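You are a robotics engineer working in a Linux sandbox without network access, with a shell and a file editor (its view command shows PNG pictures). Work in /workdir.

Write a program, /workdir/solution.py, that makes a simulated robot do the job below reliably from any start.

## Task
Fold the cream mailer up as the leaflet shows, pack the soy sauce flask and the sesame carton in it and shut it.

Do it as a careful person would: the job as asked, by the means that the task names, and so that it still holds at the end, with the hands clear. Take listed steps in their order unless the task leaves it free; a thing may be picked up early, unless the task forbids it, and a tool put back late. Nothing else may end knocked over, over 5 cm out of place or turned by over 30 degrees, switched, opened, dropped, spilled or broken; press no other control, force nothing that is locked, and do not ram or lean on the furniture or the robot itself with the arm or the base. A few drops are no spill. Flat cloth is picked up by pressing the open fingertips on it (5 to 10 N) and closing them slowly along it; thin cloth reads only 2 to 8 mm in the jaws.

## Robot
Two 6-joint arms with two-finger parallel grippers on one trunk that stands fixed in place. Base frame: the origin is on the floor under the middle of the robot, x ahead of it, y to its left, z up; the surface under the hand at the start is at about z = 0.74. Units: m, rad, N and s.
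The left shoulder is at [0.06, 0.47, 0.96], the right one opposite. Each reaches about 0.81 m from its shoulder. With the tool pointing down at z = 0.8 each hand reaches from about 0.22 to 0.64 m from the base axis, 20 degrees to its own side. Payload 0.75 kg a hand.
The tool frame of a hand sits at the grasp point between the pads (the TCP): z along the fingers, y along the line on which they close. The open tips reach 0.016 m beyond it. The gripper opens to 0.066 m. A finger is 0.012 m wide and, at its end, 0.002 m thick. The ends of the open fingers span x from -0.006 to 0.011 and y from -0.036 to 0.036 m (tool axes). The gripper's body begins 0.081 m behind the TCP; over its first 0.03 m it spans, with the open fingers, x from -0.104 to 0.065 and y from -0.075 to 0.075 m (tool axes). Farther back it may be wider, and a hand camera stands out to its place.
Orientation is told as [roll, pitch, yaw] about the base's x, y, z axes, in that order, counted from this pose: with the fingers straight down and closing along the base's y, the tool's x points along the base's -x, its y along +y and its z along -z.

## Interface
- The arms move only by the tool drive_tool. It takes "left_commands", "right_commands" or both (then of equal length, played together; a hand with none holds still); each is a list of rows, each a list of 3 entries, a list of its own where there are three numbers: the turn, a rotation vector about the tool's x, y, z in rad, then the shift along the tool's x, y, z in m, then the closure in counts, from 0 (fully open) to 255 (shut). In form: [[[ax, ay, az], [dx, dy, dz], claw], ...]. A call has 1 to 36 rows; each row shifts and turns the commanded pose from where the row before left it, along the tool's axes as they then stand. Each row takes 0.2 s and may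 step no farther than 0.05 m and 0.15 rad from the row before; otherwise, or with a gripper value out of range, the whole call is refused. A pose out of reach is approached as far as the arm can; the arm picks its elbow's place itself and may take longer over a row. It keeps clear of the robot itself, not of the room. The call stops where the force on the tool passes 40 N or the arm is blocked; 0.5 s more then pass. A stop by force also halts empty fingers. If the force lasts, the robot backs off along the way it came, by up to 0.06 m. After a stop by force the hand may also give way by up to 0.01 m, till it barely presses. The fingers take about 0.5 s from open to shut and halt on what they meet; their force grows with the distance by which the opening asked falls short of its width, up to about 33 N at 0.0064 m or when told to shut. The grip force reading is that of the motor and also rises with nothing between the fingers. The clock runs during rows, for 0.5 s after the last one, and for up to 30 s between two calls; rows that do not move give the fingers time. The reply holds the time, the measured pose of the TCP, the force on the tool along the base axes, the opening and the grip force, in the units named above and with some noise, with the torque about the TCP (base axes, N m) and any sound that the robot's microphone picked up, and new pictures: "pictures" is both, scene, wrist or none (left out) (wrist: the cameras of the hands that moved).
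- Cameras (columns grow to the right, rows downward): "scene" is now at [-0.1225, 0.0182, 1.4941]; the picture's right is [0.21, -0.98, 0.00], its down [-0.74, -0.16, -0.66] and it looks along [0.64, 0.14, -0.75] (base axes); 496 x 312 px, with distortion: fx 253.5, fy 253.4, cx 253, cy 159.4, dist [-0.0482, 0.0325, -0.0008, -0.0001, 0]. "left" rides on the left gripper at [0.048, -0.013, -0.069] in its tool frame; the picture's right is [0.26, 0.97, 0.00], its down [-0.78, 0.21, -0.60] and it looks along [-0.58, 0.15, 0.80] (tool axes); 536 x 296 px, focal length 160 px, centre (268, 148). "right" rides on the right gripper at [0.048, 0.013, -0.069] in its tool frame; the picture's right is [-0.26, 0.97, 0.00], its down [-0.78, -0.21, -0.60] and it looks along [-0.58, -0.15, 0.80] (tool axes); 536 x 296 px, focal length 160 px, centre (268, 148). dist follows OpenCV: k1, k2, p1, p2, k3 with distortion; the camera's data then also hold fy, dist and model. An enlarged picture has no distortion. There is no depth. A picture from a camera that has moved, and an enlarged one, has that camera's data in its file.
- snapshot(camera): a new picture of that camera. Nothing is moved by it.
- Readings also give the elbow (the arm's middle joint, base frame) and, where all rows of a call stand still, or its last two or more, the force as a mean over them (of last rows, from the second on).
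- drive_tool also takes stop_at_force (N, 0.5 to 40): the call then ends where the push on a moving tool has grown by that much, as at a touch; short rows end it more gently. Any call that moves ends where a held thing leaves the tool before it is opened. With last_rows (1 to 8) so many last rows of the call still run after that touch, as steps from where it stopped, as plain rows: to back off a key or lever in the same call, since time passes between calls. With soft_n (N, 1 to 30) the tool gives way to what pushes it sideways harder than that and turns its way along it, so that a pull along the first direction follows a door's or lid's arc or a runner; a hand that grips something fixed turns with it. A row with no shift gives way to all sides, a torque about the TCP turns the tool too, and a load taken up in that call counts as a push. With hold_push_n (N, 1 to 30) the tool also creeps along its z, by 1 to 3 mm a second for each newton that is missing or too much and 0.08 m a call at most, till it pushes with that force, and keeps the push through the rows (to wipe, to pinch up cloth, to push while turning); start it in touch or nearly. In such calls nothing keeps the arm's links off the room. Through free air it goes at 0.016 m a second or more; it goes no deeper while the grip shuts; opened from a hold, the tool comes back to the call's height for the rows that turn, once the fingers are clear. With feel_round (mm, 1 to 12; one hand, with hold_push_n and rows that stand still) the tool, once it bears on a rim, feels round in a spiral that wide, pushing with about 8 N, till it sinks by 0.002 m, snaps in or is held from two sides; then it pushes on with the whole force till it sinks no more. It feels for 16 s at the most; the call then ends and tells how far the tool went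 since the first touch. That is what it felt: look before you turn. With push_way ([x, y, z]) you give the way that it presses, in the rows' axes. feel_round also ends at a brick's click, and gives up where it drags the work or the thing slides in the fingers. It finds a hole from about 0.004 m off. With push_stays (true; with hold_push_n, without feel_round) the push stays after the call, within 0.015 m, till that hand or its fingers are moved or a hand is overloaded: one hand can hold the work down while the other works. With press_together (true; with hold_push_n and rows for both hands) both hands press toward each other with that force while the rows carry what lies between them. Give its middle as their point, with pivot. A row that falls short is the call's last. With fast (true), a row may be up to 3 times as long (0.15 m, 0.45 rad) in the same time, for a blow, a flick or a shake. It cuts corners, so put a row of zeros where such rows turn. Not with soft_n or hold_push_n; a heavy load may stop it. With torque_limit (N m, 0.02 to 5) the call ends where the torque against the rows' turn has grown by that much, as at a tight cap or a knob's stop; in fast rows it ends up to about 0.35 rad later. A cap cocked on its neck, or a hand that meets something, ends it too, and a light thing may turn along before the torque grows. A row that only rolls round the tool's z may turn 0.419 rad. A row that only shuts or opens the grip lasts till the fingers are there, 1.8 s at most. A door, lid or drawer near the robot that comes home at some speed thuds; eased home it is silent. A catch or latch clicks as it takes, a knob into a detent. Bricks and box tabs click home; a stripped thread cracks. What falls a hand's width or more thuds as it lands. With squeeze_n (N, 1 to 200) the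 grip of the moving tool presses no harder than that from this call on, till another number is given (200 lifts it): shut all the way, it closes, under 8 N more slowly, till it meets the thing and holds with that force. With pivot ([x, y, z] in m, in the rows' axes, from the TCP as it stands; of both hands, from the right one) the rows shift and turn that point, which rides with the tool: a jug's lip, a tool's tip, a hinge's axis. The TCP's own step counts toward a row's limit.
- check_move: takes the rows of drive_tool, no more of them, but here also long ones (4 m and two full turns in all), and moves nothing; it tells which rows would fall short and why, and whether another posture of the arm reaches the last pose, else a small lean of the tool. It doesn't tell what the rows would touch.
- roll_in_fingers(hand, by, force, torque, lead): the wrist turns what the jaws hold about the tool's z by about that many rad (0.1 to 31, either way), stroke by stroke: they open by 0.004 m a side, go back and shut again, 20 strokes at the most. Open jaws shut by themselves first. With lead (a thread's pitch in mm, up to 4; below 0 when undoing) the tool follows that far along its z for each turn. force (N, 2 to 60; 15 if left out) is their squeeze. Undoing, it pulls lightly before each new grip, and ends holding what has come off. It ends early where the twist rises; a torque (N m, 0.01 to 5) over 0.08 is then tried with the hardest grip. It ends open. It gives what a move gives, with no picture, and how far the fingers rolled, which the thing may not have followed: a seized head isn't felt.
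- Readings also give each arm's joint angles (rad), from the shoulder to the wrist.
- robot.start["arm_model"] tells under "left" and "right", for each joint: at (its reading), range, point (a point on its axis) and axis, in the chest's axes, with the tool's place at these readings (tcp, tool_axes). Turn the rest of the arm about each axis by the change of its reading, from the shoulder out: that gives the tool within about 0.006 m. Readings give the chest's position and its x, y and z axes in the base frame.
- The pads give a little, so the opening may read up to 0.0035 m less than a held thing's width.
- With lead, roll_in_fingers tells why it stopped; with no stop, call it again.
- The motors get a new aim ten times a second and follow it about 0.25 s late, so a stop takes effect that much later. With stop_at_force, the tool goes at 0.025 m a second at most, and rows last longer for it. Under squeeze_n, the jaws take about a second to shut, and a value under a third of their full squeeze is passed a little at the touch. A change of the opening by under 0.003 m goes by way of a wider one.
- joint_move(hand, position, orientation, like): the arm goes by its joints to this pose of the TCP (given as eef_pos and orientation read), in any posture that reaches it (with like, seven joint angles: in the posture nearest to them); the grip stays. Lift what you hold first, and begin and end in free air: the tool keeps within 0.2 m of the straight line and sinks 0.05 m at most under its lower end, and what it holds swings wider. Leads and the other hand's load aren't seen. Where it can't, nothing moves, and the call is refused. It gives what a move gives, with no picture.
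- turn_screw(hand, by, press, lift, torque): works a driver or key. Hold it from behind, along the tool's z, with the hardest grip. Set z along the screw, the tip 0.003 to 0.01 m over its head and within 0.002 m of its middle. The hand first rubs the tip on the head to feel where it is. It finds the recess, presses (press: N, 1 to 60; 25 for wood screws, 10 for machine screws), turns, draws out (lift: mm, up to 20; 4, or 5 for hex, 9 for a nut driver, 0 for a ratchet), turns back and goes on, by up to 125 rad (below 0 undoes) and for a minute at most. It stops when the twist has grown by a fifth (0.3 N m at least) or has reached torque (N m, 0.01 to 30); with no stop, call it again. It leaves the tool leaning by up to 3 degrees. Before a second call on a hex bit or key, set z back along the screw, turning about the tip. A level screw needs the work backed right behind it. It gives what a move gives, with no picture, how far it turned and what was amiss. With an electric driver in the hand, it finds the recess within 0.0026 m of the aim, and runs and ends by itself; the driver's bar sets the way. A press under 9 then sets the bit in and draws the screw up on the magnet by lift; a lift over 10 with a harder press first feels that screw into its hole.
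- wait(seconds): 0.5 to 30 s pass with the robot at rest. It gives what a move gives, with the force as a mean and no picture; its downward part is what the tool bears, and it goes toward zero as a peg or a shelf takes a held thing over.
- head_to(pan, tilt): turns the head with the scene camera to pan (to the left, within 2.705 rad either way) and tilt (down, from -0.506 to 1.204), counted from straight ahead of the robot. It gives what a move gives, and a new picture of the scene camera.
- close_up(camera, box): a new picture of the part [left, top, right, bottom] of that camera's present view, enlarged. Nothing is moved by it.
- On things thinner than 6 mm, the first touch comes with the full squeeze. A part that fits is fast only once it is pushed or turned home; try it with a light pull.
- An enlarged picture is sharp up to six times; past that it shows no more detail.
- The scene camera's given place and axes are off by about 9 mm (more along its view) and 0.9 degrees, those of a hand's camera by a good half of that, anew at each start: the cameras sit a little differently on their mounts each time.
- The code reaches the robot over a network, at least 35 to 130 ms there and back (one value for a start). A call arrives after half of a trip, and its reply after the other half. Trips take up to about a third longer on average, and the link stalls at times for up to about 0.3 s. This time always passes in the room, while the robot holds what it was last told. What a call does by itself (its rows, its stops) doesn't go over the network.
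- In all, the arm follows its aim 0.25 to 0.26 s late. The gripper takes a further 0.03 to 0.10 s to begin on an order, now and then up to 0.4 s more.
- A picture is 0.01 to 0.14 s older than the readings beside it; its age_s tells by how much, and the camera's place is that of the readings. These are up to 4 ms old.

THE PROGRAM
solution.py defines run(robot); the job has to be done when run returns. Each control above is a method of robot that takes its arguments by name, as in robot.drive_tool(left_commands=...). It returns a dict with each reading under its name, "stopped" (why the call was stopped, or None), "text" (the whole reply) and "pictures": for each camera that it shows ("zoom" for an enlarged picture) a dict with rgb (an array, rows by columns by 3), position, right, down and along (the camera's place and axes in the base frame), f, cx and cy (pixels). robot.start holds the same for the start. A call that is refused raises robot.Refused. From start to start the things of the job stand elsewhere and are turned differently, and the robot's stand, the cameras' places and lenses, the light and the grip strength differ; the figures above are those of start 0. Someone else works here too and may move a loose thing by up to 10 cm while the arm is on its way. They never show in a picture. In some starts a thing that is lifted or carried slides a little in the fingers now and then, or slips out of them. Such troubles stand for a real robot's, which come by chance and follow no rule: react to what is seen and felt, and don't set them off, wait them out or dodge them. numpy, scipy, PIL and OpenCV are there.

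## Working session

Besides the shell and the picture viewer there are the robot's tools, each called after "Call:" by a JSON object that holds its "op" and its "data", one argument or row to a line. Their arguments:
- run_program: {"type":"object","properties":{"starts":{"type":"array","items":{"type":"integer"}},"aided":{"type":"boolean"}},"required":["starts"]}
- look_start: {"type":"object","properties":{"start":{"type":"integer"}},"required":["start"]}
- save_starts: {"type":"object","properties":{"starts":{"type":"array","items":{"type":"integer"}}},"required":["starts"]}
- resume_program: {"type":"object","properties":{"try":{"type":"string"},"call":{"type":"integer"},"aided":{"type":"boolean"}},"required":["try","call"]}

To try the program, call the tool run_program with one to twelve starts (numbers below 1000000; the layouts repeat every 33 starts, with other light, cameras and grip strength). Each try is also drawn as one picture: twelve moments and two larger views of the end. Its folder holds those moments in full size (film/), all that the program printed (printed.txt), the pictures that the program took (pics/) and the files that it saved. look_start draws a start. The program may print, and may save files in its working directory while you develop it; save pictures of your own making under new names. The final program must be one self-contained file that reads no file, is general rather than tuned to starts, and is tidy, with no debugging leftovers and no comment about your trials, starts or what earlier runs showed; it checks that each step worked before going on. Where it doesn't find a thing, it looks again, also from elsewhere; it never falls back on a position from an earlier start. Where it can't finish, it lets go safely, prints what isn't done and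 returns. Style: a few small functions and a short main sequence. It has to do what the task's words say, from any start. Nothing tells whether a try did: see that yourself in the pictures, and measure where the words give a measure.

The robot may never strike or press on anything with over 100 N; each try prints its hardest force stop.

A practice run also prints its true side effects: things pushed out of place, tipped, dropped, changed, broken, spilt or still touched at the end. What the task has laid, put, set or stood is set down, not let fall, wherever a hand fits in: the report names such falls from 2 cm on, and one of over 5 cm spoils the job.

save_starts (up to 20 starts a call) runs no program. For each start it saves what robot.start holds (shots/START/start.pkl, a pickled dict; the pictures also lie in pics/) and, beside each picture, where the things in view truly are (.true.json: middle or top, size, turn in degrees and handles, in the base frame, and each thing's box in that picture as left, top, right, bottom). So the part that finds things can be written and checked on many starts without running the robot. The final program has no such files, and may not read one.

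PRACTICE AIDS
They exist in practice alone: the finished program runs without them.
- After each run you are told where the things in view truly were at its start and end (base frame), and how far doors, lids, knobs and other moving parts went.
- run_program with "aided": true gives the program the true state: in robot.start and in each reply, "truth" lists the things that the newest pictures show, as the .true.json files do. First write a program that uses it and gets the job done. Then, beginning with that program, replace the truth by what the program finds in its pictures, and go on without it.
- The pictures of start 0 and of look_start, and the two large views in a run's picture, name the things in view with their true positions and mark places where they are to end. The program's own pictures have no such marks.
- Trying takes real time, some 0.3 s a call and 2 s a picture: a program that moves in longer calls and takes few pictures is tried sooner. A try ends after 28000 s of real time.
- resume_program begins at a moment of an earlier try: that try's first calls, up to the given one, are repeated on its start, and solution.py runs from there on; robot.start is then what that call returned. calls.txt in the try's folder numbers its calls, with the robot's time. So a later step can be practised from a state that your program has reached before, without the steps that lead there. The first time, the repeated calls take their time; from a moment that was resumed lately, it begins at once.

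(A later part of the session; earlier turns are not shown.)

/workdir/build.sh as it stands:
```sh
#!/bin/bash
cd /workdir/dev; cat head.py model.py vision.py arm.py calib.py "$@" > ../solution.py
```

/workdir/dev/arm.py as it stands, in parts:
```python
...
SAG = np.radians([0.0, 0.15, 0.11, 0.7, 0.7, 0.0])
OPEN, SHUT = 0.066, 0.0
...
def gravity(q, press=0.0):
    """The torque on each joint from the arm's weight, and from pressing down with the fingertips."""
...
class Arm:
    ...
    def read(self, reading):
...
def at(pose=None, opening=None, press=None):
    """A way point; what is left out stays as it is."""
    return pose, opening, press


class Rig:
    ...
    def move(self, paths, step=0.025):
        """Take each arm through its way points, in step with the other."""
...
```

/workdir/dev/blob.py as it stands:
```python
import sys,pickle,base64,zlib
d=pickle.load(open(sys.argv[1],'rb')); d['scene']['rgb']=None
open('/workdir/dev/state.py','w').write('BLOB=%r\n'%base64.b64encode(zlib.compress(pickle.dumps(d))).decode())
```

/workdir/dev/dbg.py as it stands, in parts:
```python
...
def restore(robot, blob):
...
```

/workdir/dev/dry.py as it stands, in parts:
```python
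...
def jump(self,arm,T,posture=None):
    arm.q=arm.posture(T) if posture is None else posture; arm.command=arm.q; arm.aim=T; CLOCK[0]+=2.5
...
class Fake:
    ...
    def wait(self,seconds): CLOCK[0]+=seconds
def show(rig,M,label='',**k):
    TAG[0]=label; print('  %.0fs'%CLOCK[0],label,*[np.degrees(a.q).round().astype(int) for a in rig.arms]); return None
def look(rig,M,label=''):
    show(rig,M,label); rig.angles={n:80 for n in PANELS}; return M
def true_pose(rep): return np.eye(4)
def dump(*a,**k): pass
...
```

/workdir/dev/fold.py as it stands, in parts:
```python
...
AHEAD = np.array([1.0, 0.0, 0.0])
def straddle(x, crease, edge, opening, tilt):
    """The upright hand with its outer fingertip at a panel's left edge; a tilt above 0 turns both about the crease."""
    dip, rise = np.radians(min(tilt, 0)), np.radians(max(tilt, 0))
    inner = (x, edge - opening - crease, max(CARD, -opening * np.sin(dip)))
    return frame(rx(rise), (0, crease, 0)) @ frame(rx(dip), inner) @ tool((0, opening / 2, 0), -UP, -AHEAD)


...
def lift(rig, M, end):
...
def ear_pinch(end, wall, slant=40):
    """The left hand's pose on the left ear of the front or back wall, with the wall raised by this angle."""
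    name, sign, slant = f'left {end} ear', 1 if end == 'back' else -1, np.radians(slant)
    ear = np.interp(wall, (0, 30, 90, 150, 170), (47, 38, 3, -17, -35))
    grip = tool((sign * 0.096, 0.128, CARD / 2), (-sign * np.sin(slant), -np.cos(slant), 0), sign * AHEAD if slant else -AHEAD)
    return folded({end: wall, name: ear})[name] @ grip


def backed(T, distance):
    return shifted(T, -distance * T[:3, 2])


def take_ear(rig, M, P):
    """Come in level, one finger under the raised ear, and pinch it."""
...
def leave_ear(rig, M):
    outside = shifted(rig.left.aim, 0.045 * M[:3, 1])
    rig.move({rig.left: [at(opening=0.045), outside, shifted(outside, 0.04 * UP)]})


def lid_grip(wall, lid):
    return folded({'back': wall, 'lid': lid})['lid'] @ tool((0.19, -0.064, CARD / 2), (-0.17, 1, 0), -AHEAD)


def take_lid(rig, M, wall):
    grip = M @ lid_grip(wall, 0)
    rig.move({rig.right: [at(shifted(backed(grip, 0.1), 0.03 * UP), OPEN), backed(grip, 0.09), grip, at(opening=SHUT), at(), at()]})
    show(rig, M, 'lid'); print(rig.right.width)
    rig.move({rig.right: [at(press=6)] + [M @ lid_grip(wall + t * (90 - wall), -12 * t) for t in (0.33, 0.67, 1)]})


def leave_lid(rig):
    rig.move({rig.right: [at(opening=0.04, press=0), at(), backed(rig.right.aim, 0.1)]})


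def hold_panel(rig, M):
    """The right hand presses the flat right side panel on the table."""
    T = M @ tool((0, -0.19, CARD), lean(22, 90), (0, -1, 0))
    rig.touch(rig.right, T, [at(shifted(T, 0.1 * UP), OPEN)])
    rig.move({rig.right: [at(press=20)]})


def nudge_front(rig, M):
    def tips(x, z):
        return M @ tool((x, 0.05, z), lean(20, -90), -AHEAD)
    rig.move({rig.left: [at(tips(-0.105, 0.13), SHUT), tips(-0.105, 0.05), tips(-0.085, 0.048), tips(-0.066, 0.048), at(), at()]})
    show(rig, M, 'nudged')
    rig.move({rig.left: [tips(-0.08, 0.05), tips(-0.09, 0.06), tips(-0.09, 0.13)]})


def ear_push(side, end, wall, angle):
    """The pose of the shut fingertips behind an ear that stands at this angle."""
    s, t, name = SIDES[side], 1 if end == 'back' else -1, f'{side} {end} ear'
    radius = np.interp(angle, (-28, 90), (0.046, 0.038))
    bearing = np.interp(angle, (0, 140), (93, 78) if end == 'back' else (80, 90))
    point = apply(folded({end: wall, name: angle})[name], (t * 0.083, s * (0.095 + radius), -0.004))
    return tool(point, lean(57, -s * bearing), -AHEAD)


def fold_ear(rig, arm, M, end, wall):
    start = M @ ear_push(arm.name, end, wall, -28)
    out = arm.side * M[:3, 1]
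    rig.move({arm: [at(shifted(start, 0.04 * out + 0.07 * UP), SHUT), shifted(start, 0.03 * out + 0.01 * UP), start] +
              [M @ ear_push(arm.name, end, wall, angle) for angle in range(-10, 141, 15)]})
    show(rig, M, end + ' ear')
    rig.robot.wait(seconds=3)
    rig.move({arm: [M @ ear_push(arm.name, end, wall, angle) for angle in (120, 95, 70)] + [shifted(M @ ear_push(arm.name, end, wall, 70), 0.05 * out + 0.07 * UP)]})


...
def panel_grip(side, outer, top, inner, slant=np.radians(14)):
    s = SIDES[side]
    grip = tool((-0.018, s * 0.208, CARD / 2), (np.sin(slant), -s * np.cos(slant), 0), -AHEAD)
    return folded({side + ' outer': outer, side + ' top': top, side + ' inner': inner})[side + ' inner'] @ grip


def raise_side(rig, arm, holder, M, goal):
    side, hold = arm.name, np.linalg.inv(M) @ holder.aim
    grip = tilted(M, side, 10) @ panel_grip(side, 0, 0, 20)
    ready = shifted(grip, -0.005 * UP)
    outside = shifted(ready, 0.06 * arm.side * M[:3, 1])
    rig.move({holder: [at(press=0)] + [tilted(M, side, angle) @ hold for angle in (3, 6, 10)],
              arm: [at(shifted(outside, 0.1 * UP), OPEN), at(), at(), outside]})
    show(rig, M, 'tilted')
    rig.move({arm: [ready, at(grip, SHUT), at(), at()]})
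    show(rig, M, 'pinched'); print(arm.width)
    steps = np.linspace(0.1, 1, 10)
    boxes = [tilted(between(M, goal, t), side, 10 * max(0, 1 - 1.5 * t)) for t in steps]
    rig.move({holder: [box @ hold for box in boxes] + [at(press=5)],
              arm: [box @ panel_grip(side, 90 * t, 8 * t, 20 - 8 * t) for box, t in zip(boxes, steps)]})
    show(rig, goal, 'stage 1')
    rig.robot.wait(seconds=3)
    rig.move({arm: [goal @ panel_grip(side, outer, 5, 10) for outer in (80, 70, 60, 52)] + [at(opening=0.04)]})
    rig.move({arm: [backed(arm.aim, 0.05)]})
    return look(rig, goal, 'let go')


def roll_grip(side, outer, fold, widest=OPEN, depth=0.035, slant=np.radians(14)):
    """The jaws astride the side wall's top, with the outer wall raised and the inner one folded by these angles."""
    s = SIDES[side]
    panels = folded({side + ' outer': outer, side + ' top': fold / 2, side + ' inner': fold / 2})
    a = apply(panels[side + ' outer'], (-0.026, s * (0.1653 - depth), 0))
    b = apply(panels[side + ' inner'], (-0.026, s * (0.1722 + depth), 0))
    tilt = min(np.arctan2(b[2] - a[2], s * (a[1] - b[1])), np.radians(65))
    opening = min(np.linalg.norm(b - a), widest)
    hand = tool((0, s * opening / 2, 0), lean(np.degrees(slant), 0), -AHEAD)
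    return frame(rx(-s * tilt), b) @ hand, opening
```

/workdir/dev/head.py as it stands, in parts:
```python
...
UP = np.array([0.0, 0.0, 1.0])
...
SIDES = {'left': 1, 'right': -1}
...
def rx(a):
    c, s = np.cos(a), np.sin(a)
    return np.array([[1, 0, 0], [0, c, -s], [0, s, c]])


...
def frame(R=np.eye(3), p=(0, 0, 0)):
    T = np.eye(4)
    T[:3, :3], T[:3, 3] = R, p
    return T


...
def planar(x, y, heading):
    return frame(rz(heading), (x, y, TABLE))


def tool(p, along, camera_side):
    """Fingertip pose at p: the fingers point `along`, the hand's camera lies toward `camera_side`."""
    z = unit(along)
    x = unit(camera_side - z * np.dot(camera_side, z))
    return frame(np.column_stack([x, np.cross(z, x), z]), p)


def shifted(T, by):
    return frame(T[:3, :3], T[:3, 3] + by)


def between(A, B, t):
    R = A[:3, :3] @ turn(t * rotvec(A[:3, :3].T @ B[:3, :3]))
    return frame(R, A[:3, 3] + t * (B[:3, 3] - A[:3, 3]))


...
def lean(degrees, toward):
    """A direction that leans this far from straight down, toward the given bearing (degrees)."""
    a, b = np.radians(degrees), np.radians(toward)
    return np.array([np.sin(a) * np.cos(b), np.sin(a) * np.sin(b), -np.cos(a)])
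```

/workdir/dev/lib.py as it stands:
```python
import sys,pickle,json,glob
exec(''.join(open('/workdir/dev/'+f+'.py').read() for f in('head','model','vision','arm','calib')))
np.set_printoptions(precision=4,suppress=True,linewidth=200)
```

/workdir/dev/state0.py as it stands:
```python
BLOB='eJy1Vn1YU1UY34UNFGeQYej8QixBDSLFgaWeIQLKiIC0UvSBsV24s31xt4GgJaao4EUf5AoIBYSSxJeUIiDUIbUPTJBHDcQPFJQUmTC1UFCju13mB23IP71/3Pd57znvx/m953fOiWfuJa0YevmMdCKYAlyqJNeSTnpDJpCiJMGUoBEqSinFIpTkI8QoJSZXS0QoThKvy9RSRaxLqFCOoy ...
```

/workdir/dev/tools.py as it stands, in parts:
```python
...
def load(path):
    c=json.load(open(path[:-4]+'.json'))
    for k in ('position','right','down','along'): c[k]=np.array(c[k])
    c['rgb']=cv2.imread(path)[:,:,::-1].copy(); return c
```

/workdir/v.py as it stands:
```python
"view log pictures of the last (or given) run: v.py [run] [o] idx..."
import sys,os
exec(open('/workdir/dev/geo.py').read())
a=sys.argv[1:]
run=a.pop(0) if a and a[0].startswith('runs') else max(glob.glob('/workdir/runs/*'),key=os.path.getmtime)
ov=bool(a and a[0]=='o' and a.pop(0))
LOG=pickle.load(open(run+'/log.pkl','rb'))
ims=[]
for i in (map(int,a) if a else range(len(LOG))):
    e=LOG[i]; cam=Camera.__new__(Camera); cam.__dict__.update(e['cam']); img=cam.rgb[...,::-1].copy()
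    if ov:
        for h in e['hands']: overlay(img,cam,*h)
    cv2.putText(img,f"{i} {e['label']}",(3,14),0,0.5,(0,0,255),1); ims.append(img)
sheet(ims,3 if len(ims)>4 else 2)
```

Call:
{"op": "resume_program", "data": {
  "try": "006_start1",
  "call": 35,
  "aided": true
}}

```text
start 1: the program ran to its end; ended at 160 s after 46 calls; force stops 0; side effects: mailer left back ear is still touched; picture: runs/042_start1/film.png
truly, at the start (base frame, m): cream mailer middle [0.362, 0.128, 0.741], turned -91.0 degrees; soy sauce flask middle [0.405, -0.341, 0.759], turned 124.0 degrees; cream mailer inside top [0.366, 0.128, 0.743], turned -91.0 degrees; sesame carton middle [0.357, -0.268, 0.758], turned 117.0 degrees; cream mailer front wall middle [0.269, 0.129, 0.741], turned to 0.0 degrees (shut 90.0, open 0.0); cream mailer right outer wall middle [0.36, -0.004, 0.741], turned to -0.0 degrees (shut 90.0, open 0.0); cream mailer back wall middle [0.454, 0.127, 0.741], turned to -0.0 degrees (shut 90.0, open 0.0); cream mailer right front ear middle [0.269, 0.008, 0.741], turned to -0.0 degrees (shut 90.0, open 0.0); cream mailer right wall top middle [0.36, -0.041, 0.741], turned to 0.0 degrees (shut 90.0, open 0.0); cream mailer right back ear middle [0.452, 0.006, 0.741], turned to 0.0 degrees (shut 90.0, open 0.0); cream mailer left outer wall middle [0.363, 0.26, 0.741], turned to -0.0 degrees (shut 90.0, open 0.0); cream mailer left front ear middle [0.272, 0.25, 0.741], turned to -0.0 degrees (shut 90.0, open 0.0); yellow board middle [0.384, -0.304, 0.744], turned 121.0 degrees; cream mailer left back ear middle [0.454, 0.249, 0.741], turned to 0.0 degrees (shut 90.0, open 0.0); cream mailer right inner wall middle [0.36, -0.077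, 0.741], turned to 0.0 degrees (shut 90.0, open 0.0); cream mailer left wall top middle [0.363, 0.297, 0.741], turned to 0.0 degrees (shut 90.0, open 0.0)
truly, at the end (base frame, m): cream mailer middle [0.431, 0.175, 0.742], turned -108.0 degrees; soy sauce flask middle [0.405, -0.341, 0.759], turned 124.0 degrees; cream mailer inside top [0.435, 0.174, 0.743], turned -108.0 degrees; sesame carton middle [0.357, -0.268, 0.758], turned 117.0 degrees; cream mailer left back ear middle [0.521, 0.274, 0.774], turned to 3.6 degrees (shut 90.0, open 0.0); cream mailer left outer wall middle [0.471, 0.301, 0.742], turned to 0.0 degrees (shut 90.0, open 0.0); cream mailer left wall top middle [0.483, 0.336, 0.742], turned to 0.9 degrees (shut 90.0, open 0.0); cream mailer left lid wing middle [0.516, 0.266, 0.867], turned to 0.4 degrees (shut 90.0, open 0.0); cream mailer left inner wall middle [0.494, 0.371, 0.743], turned to 1.0 degrees (shut 90.0, open 0.0); cream mailer back wall middle [0.486, 0.158, 0.776], turned to 92.1 degrees (shut 90.0, open 0.0); cream mailer left front ear middle [0.381, 0.319, 0.742], turned to 1.2 degrees (shut 90.0, open 0.0); cream mailer lid middle [0.482, 0.159, 0.866], turned to 0.4 degrees (shut 90.0, open 0.0); cream mailer front wall middle [0.343, 0.204, 0.742], turned to 0.6 degrees (shut 90.0, open 0.0); cream mailer tuck flap middle [0.478, 0.16, 0.954], turned to -0.0 degrees (shut 90.0, open 0.0); cream mailer right back ear middle [0.454, 0.041, 0.774], turned to -11.2 degrees (shut 90.0, open 0.0); cream mailer right lid wing middle [0.448, 0.053, 0.867], turned to 0.3 degrees (shut 90.0, open 0.0)
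truly, parts that move: cream mailer front wall turns from 90 (shut) to 0 (open) degrees: 0 at the start, 0 to 1.5 on the way, 0.6 at the end; cream mailer right outer wall turns from 90 (shut) to 0 (open) degrees: -0 at the start, -0 to 0.2 on the way, 0.1 at the end; cream mailer back wall turns from 90 (shut) to 0 (open) degrees: -0 at the start, -0.2 to 146.4 on the way, 92.1 at the end; cream mailer right front ear turns from 90 (shut) to 0 (open) degrees: -0 at the start, -0 to -0 on the way, -0 at the end; cream mailer right wall top turns from 90 (shut) to 0 (open) degrees: 0 at the start, 0 to 0 on the way, 0 at the end; cream mailer right back ear turns from 90 (shut) to 0 (open) degrees: 0 at the start, -24.5 to 0.5 on the way, -11.2 at the end; cream mailer left outer wall turns from 90 (shut) to 0 (open) degrees: -0 at the start, -0 to 2.1 on the way, 0 at the end; cream mailer left front ear turns from 90 (shut) to 0 (open) degrees: -0 at the start, -0 to 1.8 on the way, 1.2 at the end
0 start |  @362,128,741 -1/0 | L [-71 326 260] R [ -76 -572  262]
1 raised |  @362,125,742 0/0 Lbe=26 | L [ 88 135  86] R [ -78 -573  260]
2 around |  @362,125,742 0/0 Lbe=26 | L [ 95 117  27] R [ -84 -569  260]
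0.0497
3 pinched |  @363,118,742 -1/0 Lbe=43 | L [ 97 115  28] R [ -84 -569  260]
0.0019
4 carried |  @326,139,742 13/0 Lbe=27 | L [ 94 163  65] R [-189 -560  260]
5 around |  @326,139,742 13/0 Lbe=27 | L [ 94 116  28] R [-183 -556  260]
0.0493
6 pinched |  @327,133,742 13/0 Lbe=45 | L [ 94 114  28] R [-183 -556  260]
0.0021
7 90 |  @424,182,743 -20/1 Lbe=6 back=86 | L [ 57 124  40] R [  25 -645  260]
STATE w90.pkl t 89.2
8 150 |  @423,181,743 -18/1 Lbe=-11 back=140 Rbe=-5 | L [ 33 126  32] R [  25 -645  260]
[ 4.8 -1.   0.3]
9 held |  @423,181,746 -18/2 Lbe=-16 back=143 Rbe=-15 | L [ 33 126  32] R [  25 -645  260]
10 rest |  @422,188,741 -23/0 back=83 | L [ 57 127  39] R [  25 -645  261]
11 158 |  @422,181,743 -19/1 Lbe=-15 back=143 Rbe=-11 | L [ 33 126  35] R [  25 -645  261]
[4.3 0.9 2.4]
12 held |  @421,181,746 -20/2 Lbe=-20 back=145 Rbe=-19 | L [ 33 126  35] R [  25 -645  261]
13 rest |  @428,181,741 -19/0 back=85 Rbe=-8 | L [ 58 129  41] R [  25 -645  261]
14 166 |  @428,179,743 -17/1 Lbe=-20 back=146 Rbe=-19 | L [ 35 129  38] R [  25 -645  261]
[7.2 1.5 5. ]
15 held |  @426,179,745 -17/2 Lbe=-23 back=146 Rbe=-24 | L [ 35 129  38] R [  25 -645  261]
16 rest |  @430,176,741 -18/0 back=87 Rbe=-11 | L [ 60 128  44] R [  25 -645  261]
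```

```bash
cd /workdir
python3 - <<'E'
exec(open('/workdir/dev/lib.py').read())
D=pickle.load(open('runs/040_start1/data.pkl','rb'))
for i,(n,c,q,f,t,p,lead) in enumerate(D):
    if n=='right': print(i//2,np.degrees(q).round(),'cmd-q',np.degrees(c-q).round(2),'sag',np.degrees(-SAG*gravity(q,0)).round(2),f,p)
E
```

```text
0 [ 56.  40.  93.  18.  25. -25.] cmd-q [ 2.6   0.89  1.39 -0.52  0.14  0.38] sag [ 0.   -1.19 -0.35  0.06 -0.27  0.  ] [ 8.6  4.4 13.8] 20.0
1 [ 58.  26.  90.  12.  41. -18.] cmd-q [-0.05 -2.05 -0.48  0.21 -0.26 -0.29] sag [ 0.   -1.12 -0.41  0.08 -0.28  0.  ] [ 0.2  0.5 -4.3] 0.0
2 [  43.   55.   72.  124.   43. -111.] cmd-q [-0.24 -0.62 -0.83 -0.51  0.08  0.04] sag [ 0.   -1.39 -0.4   0.21  0.39  0.  ] [-4.2 -4.7  2.9] 0.0
3 [  45.   51.   78.  131.   41. -126.] cmd-q [ 0.82 -0.71  0.68 -0.48 -0.32 -0.2 ] sag [ 0.   -1.35 -0.39  0.18  0.43  0.  ] [7.3 5.  4. ] 6.0
4 [  45.   51.   78.  131.   41. -126.] cmd-q [ 0.74 -0.65  0.55 -0.57 -0.29 -0.22] sag [ 0.   -1.35 -0.39  0.18  0.43  0.  ] [5.1 5.  5.2] 6.0
5 [  45.   51.   78.  131.   41. -126.] cmd-q [ 0.74 -0.62  0.51 -0.56 -0.35 -0.16] sag [ 0.   -1.35 -0.39  0.18  0.43  0.  ] [5.6 4.6 5. ] 6.0
6 [  44.   51.   86.  141.   56. -137.] cmd-q [-0.17 -0.09 -0.04  0.08  0.24 -0.18] sag [ 0.   -1.3  -0.35  0.17  0.47  0.  ] [2.1 2.2 3.4] 0.0
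7 [  44.   51.   86.  141.   56. -137.] cmd-q [-0.17 -0.15 -0.05 -0.01  0.12 -0.19] sag [ 0.   -1.3  -0.35  0.17  0.47  0.  ] [1.6 2.6 4.7] 0.0
8 [  45.   50.   79.  130.   41. -124.] cmd-q [ 0.65 -1.4  -0.3   0.6  -0.42 -0.94] sag [ 0.   -1.34 -0.39  0.19  0.43  0.  ] [-0.5 -2.6  0.1] 5.0
9 [  45.   50.   79.  130.   41. -125.] cmd-q [ 0.35 -1.32 -0.24  0.47 -0.04 -0.58] sag [ 0.   -1.34 -0.39  0.19  0.43  0.  ] [ 1.6  1.1 -2. ] 5.0
10 [  46.   50.   79.  130.   41. -125.] cmd-q [ 0.19 -1.27 -0.29  0.25  0.11 -0.42] sag [ 0.   -1.34 -0.39  0.19  0.43  0.  ] [ 3.   2.3 -1.8] 5.0
11 [  46.   50.   79.  130.   41. -125.] cmd-q [ 0.13 -1.24 -0.32  0.19  0.16 -0.32] sag [ 0.   -1.34 -0.39  0.19  0.43  0.  ] [ 1.3  1.8 -1.7] 5.0
12 [  44.   50.   79.  130.   41. -126.] cmd-q [ 2.13 -1.19 -0.34  0.22  0.16  0.74] sag [ 0.   -1.34 -0.39  0.19  0.43  0.  ] [ 3.6 -6.5  1.6] 5.0
13 [  44.   50.   79.  130.   41. -125.] cmd-q [ 1.25 -1.09 -0.29  0.25  0.08  0.1 ] sag [ 0.   -1.34 -0.39  0.19  0.43  0.  ] [ 1.3 -2.8  0.2] 5.0
14 [  45.   50.   79.  130.   41. -125.] cmd-q [ 1.05 -1.03 -0.34  0.29  0.07  0.07] sag [ 0.   -1.34 -0.39  0.19  0.43  0.  ] [ 0.8 -2.5  0.3] 5.0
15 [  44.   50.   79.  130.   41. -126.] cmd-q [ 1.28 -1.07 -0.28  0.35  0.06  0.35] sag [ 0.   -1.34 -0.39  0.19  0.43  0.  ] [-0.5 -2.2 -0.3] 5.0
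```

```bash
cd /workdir; python3 - <<'E'
s=open('dev/fold.py').read()
s=s.replace("bearing = np.interp(angle, (0, 140), (93, 78) if end == 'back' else (80, 90))","bearing = np.interp(angle, (0, 155), (93, 76) if end == 'back' else (80, 97))")
s=s.replace("range(-10, 141, 15)","range(-10, 156, 15)").replace("""    rig.robot.wait(seconds=3)
    rig.move({arm: [M @ ear_push(arm.name, end, wall, angle) for angle in (120, 95, 70)]""","""    rig.robot.wait(seconds=7)
    rig.move({arm: [M @ ear_push(arm.name, end, wall, angle) for angle in (140, 120, 95, 70)]""")
a=s.index("    rig.move({holder: [box @ hold for box in boxes] + [at(press=5)],"); b=s.index("def roll_grip")
s=s[:a]+'''    rig.move({holder: [box @ hold for box in boxes] + [at(press=7)],
              arm: [box @ panel_grip(side, 88 * t, 5 * t, 20 - 12 * t) for box, t in zip(boxes, steps)]})
    show(rig, goal, 'stage 1')


def leave_side(rig, arm, M):
    rig.move({arm: [M @ panel_grip(arm.name, outer, 3, 7) for outer in (78, 68, 58, 48)] + [at(opening=0.04)]})
    rig.move({arm: [backed(arm.aim, 0.05)]})
    return look(rig, M, 'let go')


'''+s[b:]+'''
def roll(rig, arm, M):
    def grip(*angles):
        T, opening = roll_grip(arm.name, *angles)
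        return at(M @ T, opening)
    out, under = arm.side * M[:3, 1], grip(28, 12, 0.035)[0]
    rig.move({arm: [at(shifted(under, 0.07 * out + 0.09 * UP), 0.035), shifted(under, 0.07 * out + 0.005 * UP), under,
                    grip(40, 15, 0.045), grip(52, 18, 0.055), grip(65, 22), grip(78, 27), grip(88, 35), grip(91, 50)]})
    show(rig, M, '50')
    rig.move({arm: [grip(91, fold) for fold in (62, 74, 86, 95)]})
    show(rig, M, '95')
    for f in (110, 125, 140, 155, 170):
        rig.move({arm: [grip(88, f - 7), grip(88, f)]}); show(rig, M, str(f)); print(arm.width, arm.opening, arm.force)
    rig.move({arm: [grip(90, 180), at(opening=SHUT), at(), at()]}); show(rig, M, '180'); print(arm.width)


def swing(rig, M, end, goal):
    arm = rig.left
    take_ear(rig, M, M @ ear_pinch(end, 0))
    rig.move({arm: [M @ ear_pinch(end, wall) for wall in range(10, 61, 10)] +
              [between(M, goal, t) @ ear_pinch(end, 60 + 30 * t) for t in np.linspace(0.1, 1, 10)] +
              [goal @ ear_pinch(end, wall) for wall in np.linspace(96, 165, 12)]})
    show(rig, goal, 'peak')
    rig.robot.wait(seconds=12)
    show(rig, goal, 'held')
    rig.move({arm: [goal @ ear_pinch(end, wall) for wall in np.linspace(157, 92, 8)]})
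    leave_ear(rig, goal)
    return look(rig, goal, 'released')
'''
open('dev/fold.py','w').write(s)
E
cat > dev/e15.py <<'E'
def run(robot):
    rig, M, d = restore(robot, BLOB)
    rig.W = M @ np.linalg.inv(true_pose(show(rig, M, 'start')))
    L, R = rig.left, rig.right
    rig.jump(L, shifted(M @ straddle(0.09, 0.095, 0.155, OPEN, 0), 0.1 * UP))
    M = lift(rig, M, 'back')
    take_ear(rig, M, M @ ear_pinch('back', 0, 0))
    goal = planar(0.335, 0.14, np.radians(15))
    rig.move({L: [between(M, goal, t) @ ear_pinch('back', 0, 0) for t in np.linspace(0.2, 1, 5)]})
    leave_ear(rig, goal)
    M = look(rig, goal, 'carried')
    M = swing(rig, M, 'back', planar(0.44, 0.18, np.radians(-15)))
    rig.move({L: [shifted(M @ straddle(-0.06, 0.095, 0.245, OPEN, 0), 0.1 * UP)]})
    M = lift(rig, M, 'front')
    M = swing(rig, M, 'front', planar(0.39, 0.18, np.radians(-12)))
    hold_panel(rig, M)
    M = look(rig, M, 'held')
    dump(rig, M, 'walls.pkl', W=rig.W)
    fold_ear(rig, L, M, 'back', 76)
    M = look(rig, M, 'ear done')
    fold_ear(rig, L, M, 'front', 78)
    M = look(rig, M, 'ear done')
    dump(rig, M, 'ears.pkl', W=rig.W)
    rig.move({R: [at(press=0), shifted(R.aim, 0.05 * UP), shifted(R.aim, 0.12 * UP)]})
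    take_lid(rig, M, 74)
    M = look(rig, M, 'held')
    raise_side(rig, L, R, M, M)
    rig.move({R: [M @ lid_grip(w, -12) for w in (97, 104)] + [at()] * 6}); show(rig, M, 'back nudged')
    rig.move({R: [at(M @ lid_grip(92, -4), press=0)]})
    leave_lid(rig)
    M = leave_side(rig, L, M)
    hold_panel(rig, M)
    M = look(rig, M, 'held')
    nudge_front(rig, M)
    M = look(rig, M, 'released')
    dump(rig, M, 'stage1.pkl', W=rig.W)
    roll(rig, L, M)
    dump(rig, M, W=rig.W)
    rig.move({L: [at(opening=0.04), at()]}); show(rig, M, 'open')
E
./build.sh fold.py dbg.py state0.py e15.py; python3 dev/dry.py | grep -v '^0\.'
```

```text
  0s start [ -3 -24 123  -1  80  -2] [  5 -27 123   3  81  11]
  14s raised [-35  33  86  15  70 -41] [  5 -27 123   3  81  11]
  18s around [-11  36 108 -65  47  39] [  5 -27 123   3  81  11]
  20s pinched [-11  36 108 -65  47  39] [  5 -27 123   3  81  11]
  23s carried [  0  17 137 -76  42  50] [  5 -27 123   3  81  11]
  30s around [  -6   46   98  -47   77 -156] [  5 -27 123   3  81  11]
  31s pinched [  -6   46   98  -47   77 -156] [  5 -27 123   3  81  11]
  40s peak [ -1  39 117 -97  49  69] [  5 -27 123   3  81  11]
  52s held [ -1  39 117 -97  49  69] [  5 -27 123   3  81  11]
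  57s released [  3  46  79 -50  77 -52] [  5 -27 123   3  81  11]
  73s raised [-33  15 117  20  53 -31] [  5 -27 123   3  81  11]
  78s around [   0   31  149 -126   54  125] [  5 -27 123   3  81  11]
  80s pinched [   0   31  149 -126   54  125] [  5 -27 123   3  81  11]
  88s peak [  -5   49   90  -37   87 -125] [  5 -27 123   3  81  11]
  100s held [  -5   49   90  -37   87 -125] [  5 -27 123   3  81  11]
  105s released [  9  26 120 -48  68 -35] [  5 -27 123   3  81  11]
  113s held [  9  26 120 -48  68 -35] [ 56  41  91  19  27 -29]
  119s back ear [ -8  39 113 -82  55  65] [ 56  41  91  19  27 -29]
  128s ear done [  7  32 106 -58  73  50] [ 56  41  91  19  27 -29]
  133s front ear [ -7  38 118 -65  63  60] [ 56  41  91  19  27 -29]
  143s ear done [  9  26 118 -56  72  56] [ 56  41  91  19  27 -29]
  150s lid [  9  26 118 -56  72  56] [  44   52   77  128   42 -119]
  151s held [  9  26 118 -56  72  56] [  47   50   81  133   41 -127]
  154s tilted [ 25  37 112 -58  74  69] [  45   51   87  142   55 -138]
  156s pinched [ 17  33 120 -66  68  70] [  45   51   87  142   55 -138]
  160s stage 1 [-40   9 120  22  43 -41] [  47   50   81  133   41 -127]
  162s back nudged [-40   9 120  22  43 -41] [  51   47   87  144   40 -150]
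  168s let go [  6   6 128 -47  50  45] [  42   35  108  138   51 -148]
  174s held [  6   6 128 -47  50  45] [ 56  41  91  19  27 -29]
  178s nudged [-28  16 128 -35  34  13] [ 56  41  91  19  27 -29]
  180s released [-29   0 129 -27  47   1] [ 56  41  91  19  27 -29]
  185s 50 [ -1  31 130 -86  63  77] [ 56  41  91  19  27 -29]
  187s 95 [-11  21 133 -81  40  67] [ 56  41  91  19  27 -29]
  188s 110 [-13  20 133 -78  35  63] [ 56  41  91  19  27 -29]
  189s 125 [-17  18 133 -70  28  55] [ 56  41  91  19  27 -29]
  190s 140 [-21  17 132 -58  21  40] [ 56  41  91  19  27 -29]
  191s 155 [-25  16 132 -36  17  18] [ 56  41  91  19  27 -29]
  192s 170 [-29  16 130  -9  17 -10] [ 56  41  91  19  27 -29]
  193s 180 [-34  17 129  12  20 -32] [ 56  41  91  19  27 -29]
  194s open [-34  17 129  12  20 -32] [ 56  41  91  19  27 -29]
time 194.09999999999997
```

Call:
{"op": "resume_program", "data": {
  "try": "006_start1",
  "call": 35,
  "aided": true
}}

```text
start 1: the program ran to its end; ended at 263 s after 106 calls; force stops 0; side effects: mailer left inner is still touched; picture: runs/043_start1/film.png
truly, at the start (base frame, m): cream mailer middle [0.362, 0.128, 0.741], turned -91.0 degrees; soy sauce flask middle [0.405, -0.341, 0.759], turned 124.0 degrees; cream mailer inside top [0.366, 0.128, 0.743], turned -91.0 degrees; sesame carton middle [0.357, -0.268, 0.758], turned 117.0 degrees; cream mailer front wall middle [0.269, 0.129, 0.741], turned to 0.0 degrees (shut 90.0, open 0.0); cream mailer right outer wall middle [0.36, -0.004, 0.741], turned to -0.0 degrees (shut 90.0, open 0.0); cream mailer back wall middle [0.454, 0.127, 0.741], turned to -0.0 degrees (shut 90.0, open 0.0); cream mailer right front ear middle [0.269, 0.008,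 0.741], turned to -0.0 degrees (shut 90.0, open 0.0); cream mailer right wall top middle [0.36, -0.041, 0.741], turned to 0.0 degrees (shut 90.0, open 0.0); cream mailer right back ear middle [0.452, 0.006, 0.741], turned to 0.0 degrees (shut 90.0, open 0.0); cream mailer left outer wall middle [0.363, 0.26, 0.741], turned to -0.0 degrees (shut 90.0, open 0.0); cream mailer left front ear middle [0.272, 0.25, 0.741], turned to -0.0 degrees (shut 90.0, open 0.0); yellow board middle [0.384, -0.304, 0.744], turned 121.0 degrees; cream mailer left back ear middle [0.454, 0.249, 0.741], turned to 0.0 degrees (shut 90.0, open 0.0); cream mailer right inner wall middle [0.36, -0.077, 0.741], turned to 0.0 degrees (shut 90.0, open 0.0); cream mailer left wall top middle [0.363, 0.297, 0.741], turned to 0.0 degrees (shut 90.0, open 0.0)
truly, at the end (base frame, m): cream mailer middle [0.378, 0.177, 0.741], turned -100.0 degrees; soy sauce flask middle [0.405, -0.341, 0.759], turned 124.0 degrees; cream mailer inside top [0.382, 0.177, 0.743], turned -100.0 degrees; sesame carton middle [0.357, -0.268, 0.758], turned 117.0 degrees; cream mailer right inner wall middle [0.341, -0.024, 0.742], turned to 0.0 degrees (shut 90.0, open 0.0); cream mailer left front ear middle [0.362, 0.277, 0.775], turned to 89.4 degrees (shut 90.0, open 0.0); cream mailer left wall top middle [0.396, 0.272, 0.809], turned to 91.0 degrees (shut 90.0, open 0.0); cream mailer right wall top middle [0.347, 0.011, 0.741], turned to -0.0 degrees (shut 90.0, open 0.0); cream mailer left inner wall middle [0.391, 0.249, 0.783], turned to 51.3 degrees (shut 90.0, open 0.0); cream mailer left outer wall middle [0.396, 0.275, 0.775], turned to 88.4 degrees (shut 90.0, open 0.0); cream mailer right outer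 wall middle [0.354, 0.048, 0.742], turned to -0.0 degrees (shut 90.0, open 0.0); cream mailer left back ear middle [0.43, 0.265, 0.775], turned to 89.3 degrees (shut 90.0, open 0.0); cream mailer front wall middle [0.318, 0.188, 0.775], turned to 87.2 degrees (shut 90.0, open 0.0); cream mailer right front ear middle [0.293, 0.07, 0.773], turned to -7.3 degrees (shut 90.0, open 0.0); cream mailer right back ear middle [0.421, 0.047, 0.773], turned to -10.3 degrees (shut 90.0, open 0.0); cream mailer left lid wing middle [0.464, 0.275, 0.866], turned to 0.5 degrees (shut 90.0, open 0.0)
truly, parts that move: cream mailer front wall turns from 90 (shut) to 0 (open) degrees: 0 at the start, -0.3 to 146.2 on the way, 87.2 at the end; cream mailer right outer wall turns from 90 (shut) to 0 (open) degrees: -0 at the start, -0.1 to 5.9 on the way, -0 at the end; cream mailer back wall turns from 90 (shut) to 0 (open) degrees: -0 at the start, -0 to 146.1 on the way, 85.9 at the end; cream mailer right front ear turns from 90 (shut) to 0 (open) degrees: -0 at the start, -23 to 0.2 on the way, -7.3 at the end; cream mailer right wall top turns from 90 (shut) to 0 (open) degrees: 0 at the start, -0.4 to 2 on the way, -0 at the end; cream mailer right back ear turns from 90 (shut) to 0 (open) degrees: 0 at the start, -23.3 to 0.7 on the way, -10.3 at the end; cream mailer left outer wall turns from 90 (shut) to 0 (open) degrees: -0 at the start, -0 to 90.5 on the way, 88.4 at the end; cream mailer left front ear turns from 90 (shut) to 0 (open) degrees: -0 at the start, -22.1 to 160.6 on the way, 89.4 at the end
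-87 139]
0.0018
25 stage 1 |  @382,177,742 -8/1 Linner=9 Ltop=10 Lfe=95 Louter=82 Lbe=89 Rbe=-10 back=79 front=75 | L [-16  94 113] R [ 79 -65 132]
26 back nudged |  @381,179,741 -9/0 Linner=9 Ltop=10 Lfe=95 Louter=83 Lbe=89 tuck flap=-6 Rbe=-10 back=87 front=75 | L [-15  94 113] R [ 53 -66 133]
27 let go |  @374,180,741 -10/0 Rbe=-10 Louter=45 Lfe=95 Lbe=89 | L [-29 192 131] R [  58 -165  151]
28 held |  @374,180,742 -10/0 Rbe=-10 Rfe=-7 Louter=44 Lfe=95 Lbe=89 back=86 | L [-16 197 134] R [  -2 -190    4]
29 nudged |  @375,180,741 -10/0 front=92 Lfe=95 Rfe=-7 Rbe=-10 Louter=44 Lbe=89 back=86 | L [-68  50  48] R [  -2 -190    3]
30 released |  @375,180,742 -10/0 Rfe=-7 Rbe=-10 front=87 Lfe=95 Louter=44 | L [-88  50 132] R [  -2 -191    3]
STATE stage1.pkl t 242.4
31 50 |  @375,180,742 -10/0 Ltop=35 Lfe=95 Louter=90 Linner=14 Lbe=92 Rfe=-7 Rbe=-10 front=87 back=86 | L [-26  88  69] R [  -1 -190    3]
32 95 |  @375,179,741 -10/0 Ltop=76 Lfe=95 Linner=12 Louter=90 Lbe=92 Rfe=-7 Rbe=-10 front=87 back=86 | L [-25  81  57] R [  -1 -190    3]
33 110 |  @375,179,741 -10/0 Lfe=95 Ltop=90 Louter=90 Linner=9 Lbe=91 front=87 Rfe=-7 Rbe=-10 back=86 | L [-27  82  51] R [  -1 -190    3]
0.0528 0.049507806677440216 [ 1.8  0.4 -2.1]
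34 125 |  @375,179,741 -10/0 Lfe=94 Ltop=98 Louter=90 Linner=16 Lbe=90 front=87 Rfe=-7 Rbe=-10 back=86 | L [-23  84  48] R [  -1 -191    3]
0.042 0.04188343542598704 [ 0.2  0.6 -0.9]
STOP stopped in row 2 (left hand): the held thing left the tool; the commanded pose is now the measured one
35 140 |  @377,179,742 -11/0 Lfe=92 Ltop=98 Louter=90 Linner=35 Lbe=90 front=87 Rfe=-7 Rbe=-10 back=86 | L [-20  87  46] R [  -1 -191    4]
0.0329 0.03366048789515452 [-0.9  1.4 -1.3]
STOP stopped in row 2 (left hand): the held thing left the tool; the commanded pose is now the measured one
36 155 |  @377,177,741 -11/0 Lfe=91 Ltop=98 Louter=89 Linner=48 Lbe=90 Rbe=-10 Rfe=-7 front=87 back=86 | L [-19  89  44] R [   0 -191    4]
0.025 0.024979660997026962 [-0.5  0.6 -0.2]
37 170 |  @378,174,741 -10/0 Lfe=89 Ltop=98 Louter=89 Linner=64 Lbe=89 Rfe=-7 Rbe=-10 front=87 back=86 | L [-20  88  43] R [   0 -191    4]
0.0177 0.015989486086611306 [-7.1  1.4 12.4]
38 180 |  @378,174,741 -10/0 Lfe=89 Ltop=98 Linner=64 Louter=89 Lbe=89 Rfe=-7 Rbe=-10 front=87 back=86 | L [-19  87  42] R [   0 -190    4]
0.0174
STATE state.pkl t 260.1
39 open |  @378,177,741 -10/0 Lfe=89 Ltop=91 Linner=51 Louter=88 Lbe=89 front=87 Rfe=-7 Rbe=-10 back=86 | L [-20  87  42] R [   0 -190    4]
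```

```bash
cd /workdir; head -36 runs/043_start1/printed.txt | cut -c1-150; python3 v.py 32 35 36 38 39; tail -14 runs/043_start1/calls.txt; grep -n "242\.[345]" runs/043_start1/calls.txt
```

```text
0 start |  @362,128,741 -1/0 | L [-71 326 260] R [ -76 -572  262]
1 raised |  @362,125,742 0/0 Lbe=27 | L [ 88 135  86] R [ -79 -573  260]
2 around |  @362,125,742 0/0 Lbe=27 | L [ 95 117  27] R [ -83 -570  260]
0.0498
3 pinched |  @363,120,742 -1/0 Lbe=44 | L [ 98 115  28] R [ -83 -570  260]
0.002
4 carried |  @324,141,742 13/0 Lbe=27 | L [ 95 164  65] R [-189 -560  260]
5 around |  @324,141,742 13/0 Lbe=27 | L [ 95 117  28] R [-178 -559  260]
0.0498
6 pinched |  @324,136,742 13/0 Lbe=45 | L [ 96 116  29] R [-179 -559  260]
0.0019
7 peak |  @425,181,744 -18/2 Lbe=-19 back=145 Rbe=-17 | L [ 33 128  38] R [  25 -645  260]
8 held |  @424,181,747 -18/3 Lbe=-22 back=146 Rbe=-23 | L [ 33 128  38] R [  25 -645  260]
9 released |  @426,184,741 -20/0 back=86 Rbe=-10 | L [ 54 174  78] R [  25 -645  261]
10 raised |  @428,184,742 -18/0 Lfe=27 back=84 | L [-94 133  87] R [  71 -642  261]
11 around |  @428,184,742 -18/0 Lfe=27 back=84 Rbe=-10 | L [-96 117  27] R [  49 -644  261]
0.0499
12 pinched |  @428,182,742 -18/0 Lfe=46 back=82 Rbe=-10 | L [-96 117  27] R [  49 -644  261]
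0.0021
13 peak |  @391,179,742 -14/0 Lfe=-20 front=145 back=81 Rfe=-18 Rbe=-10 | L [-26 126  34] R [  40 -635  261]
14 held |  @392,178,744 -14/1 Lfe=-22 front=146 back=81 Rfe=-23 Rbe=-10 | L [-26 126  34] R [  40 -635  261]
15 released |  @389,180,741 -8/0 front=87 back=79 Rfe=-10 | L [-59 172  79] R [  40 -635  261]
16 held |  @389,181,742 -8/0 Rfe=-10 Rbe=-10 front=87 | L [-53 178  80] R [  -2 -189    3]
STATE walls.pkl t 171.8
17 back ear |  @389,181,742 -8/0 Lbe=150 back=73 Rfe=-10 Rbe=-10 front=87 | L [44 63 32] R [  -2 -190    3]
18 ear done |  @389,181,742 -8/0 Rfe=-10 Rbe=-10 Lbe=89 | L [ 32 163 106] R [  -2 -190    3]
19 front ear |  @389,181,741 -8/0 Lfe=158 front=73 Lbe=89 Rfe=-10 Rbe=-10 back=72 | L [-44  65  30] R [  -2 -190    3]
20 ear done |  @389,181,741 -8/0 Rfe=-10 Rbe=-10 Lfe=95 Lbe=89 front=73 | L [-28 164 106] R [  -2 -190    3]
STATE ears.pkl t 203.5
21 lid |  @388,182,742 -8/0 Lfe=95 Rbe=-10 back=75 Lbe=89 | L [-26 164 107] R [ 92 -62 128]
0.002
22 held |  @389,182,742 -9/0 Lfe=95 Rbe=-10 back=79 Lbe=89 | L [-26 164 107] R [ 82 -64 131]
23 tilted |  @382,177,762 -8/9 Rbe=-13 back=83 Router=6 Rfe=-8 | L [-18 258  64] R [ 73 -87 140]
24 pinched |  @380,178,761 -8/9 Linner=10 Ltop=9 Rbe=-10 back=81 Lfe=95 Lbe=89 Router=6 | L [-20 197  69] R [ 73 -87 139]
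0.0018
25 stage 1 |  @382,177,742 -8/1 Linner=9 Ltop=10 Lfe=95 Louter=82 Lbe=89 Rbe=-10 back=79 front=75 | L [-16  94 113] R [ 79 -65 132]
128 252.5 s drive_tool
129 252.5 s close_up
130 253.7 s drive_tool
131 255.0 s drive_tool
132 255.1 s close_up
133 256.2 s drive_tool
134 257.1 s drive_tool
135 257.1 s close_up
136 258.7 s drive_tool
137 258.7 s close_up
138 260.1 s drive_tool
139 260.2 s close_up
140 262.6 s drive_tool
141 262.7 s close_up
120:120 242.4 s drive_tool
121:121 242.4 s close_up
```

View /tmp/a.png

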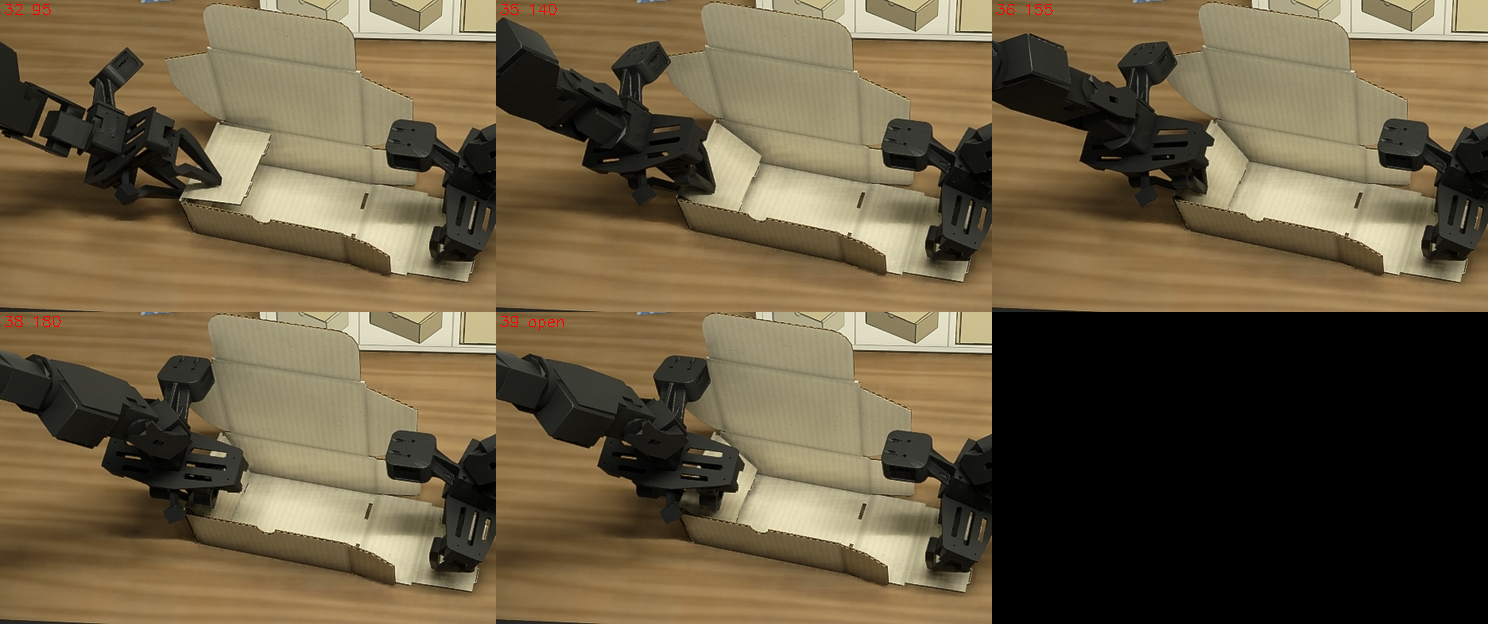

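```bash
cd /workdir
python3 dev/blob.py runs/043_start1/stage1.pkl; cp dev/state.py dev/state_043_121.py
python3 - <<'E'
s=open('dev/fold.py').read()
a=s.index("    rig.move({arm: [grip(91, fold)"); b=s.index("def swing")
s=s[:a]+'''    rig.move({arm: [grip(91, fold) for fold in (62, 74, 86, 95)] + [grip(89, fold) for fold in range(105, 146, 10)]})
    show(rig, M, '145')
    rig.move({arm: [wall_grip(M, arm.name, 0.042, 0.036, 8), wall_grip(M, arm.name, 0.04, 0.02, 0)]})
    show(rig, M, 'deep')
    for opening in (0.03, 0.022, 0.016, 0.011):
        rig.move({arm: [wall_grip(M, arm.name, opening, 0.02, 0), at()]}); show(rig, M, str(opening)); print(arm.width, arm.force)
    rig.move({arm: [at(opening=SHUT), at(), at()]}); show(rig, M, 'shut'); print(arm.width, arm.force)


def wall_grip(M, side, opening, height, tilt=0, slant=14):
    """The jaws astride a side wall, with the outer fingertip on it at this height."""
    s = SIDES[side]
    hand = tool((0, -s * opening / 2, 0), lean(slant, 0), -AHEAD)
    return at(M @ frame(rx(-s * np.radians(tilt)), (-0.016, s * 0.1, height)) @ hand, opening)


'''+s[b:]
open('dev/fold.py','w').write(s)
E
cat > dev/e16.py <<'E'
def run(robot):
    rig, M, d = restore(robot, BLOB)
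    rig.W = d['W']
    L, R = rig.left, rig.right
    for a in rig.arms: a.read(robot.start)
    M = look(rig, M, 'start')
    roll(rig, L, M)
    dump(rig, M, W=rig.W)
    rig.move({L: [at(opening=0.03), at(), at()]}); show(rig, M, 'open')
    rig.move({L: [at(opening=SHUT), at(), at(), at()]}); show(rig, M, 'shut'); print(L.width)
    rig.move({L: [at(opening=0.03), at(), shifted(L.aim, 0.08 * UP)]}); show(rig, M, 'open')
E
./build.sh fold.py dbg.py state_043_121.py e16.py; python3 dev/dry.py | grep -v '^0\.'
```

```text
  0s start [-32  -2 130 -27  44  -6] [ 55  40  91  22  27 -36]
  6s 50 [ -2  30 135 -91  62  80] [ 55  40  91  22  27 -36]
  8s 145 [-26  15 135 -51  16  28] [ 55  40  91  22  27 -36]
  9s deep [-37  20 127  17  20 -44] [ 55  40  91  22  27 -36]
  10s 0.03 [-37  20 127  17  19 -43] [ 55  40  91  22  27 -36]
  11s 0.022 [-36  20 128  17  19 -42] [ 55  40  91  22  27 -36]
  12s 0.016 [-36  20 128  16  19 -41] [ 55  40  91  22  27 -36]
  13s 0.011 [-35  20 128  16  19 -41] [ 55  40  91  22  27 -36]
  15s shut [-35  20 128  16  19 -41] [ 55  40  91  22  27 -36]
  16s open [-35  20 128  16  19 -41] [ 55  40  91  22  27 -36]
  17s shut [-35  20 128  16  19 -41] [ 55  40  91  22  27 -36]
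  19s open [-35   7 125   9  34 -33] [ 55  40  91  22  27 -36]
time 19.0
```

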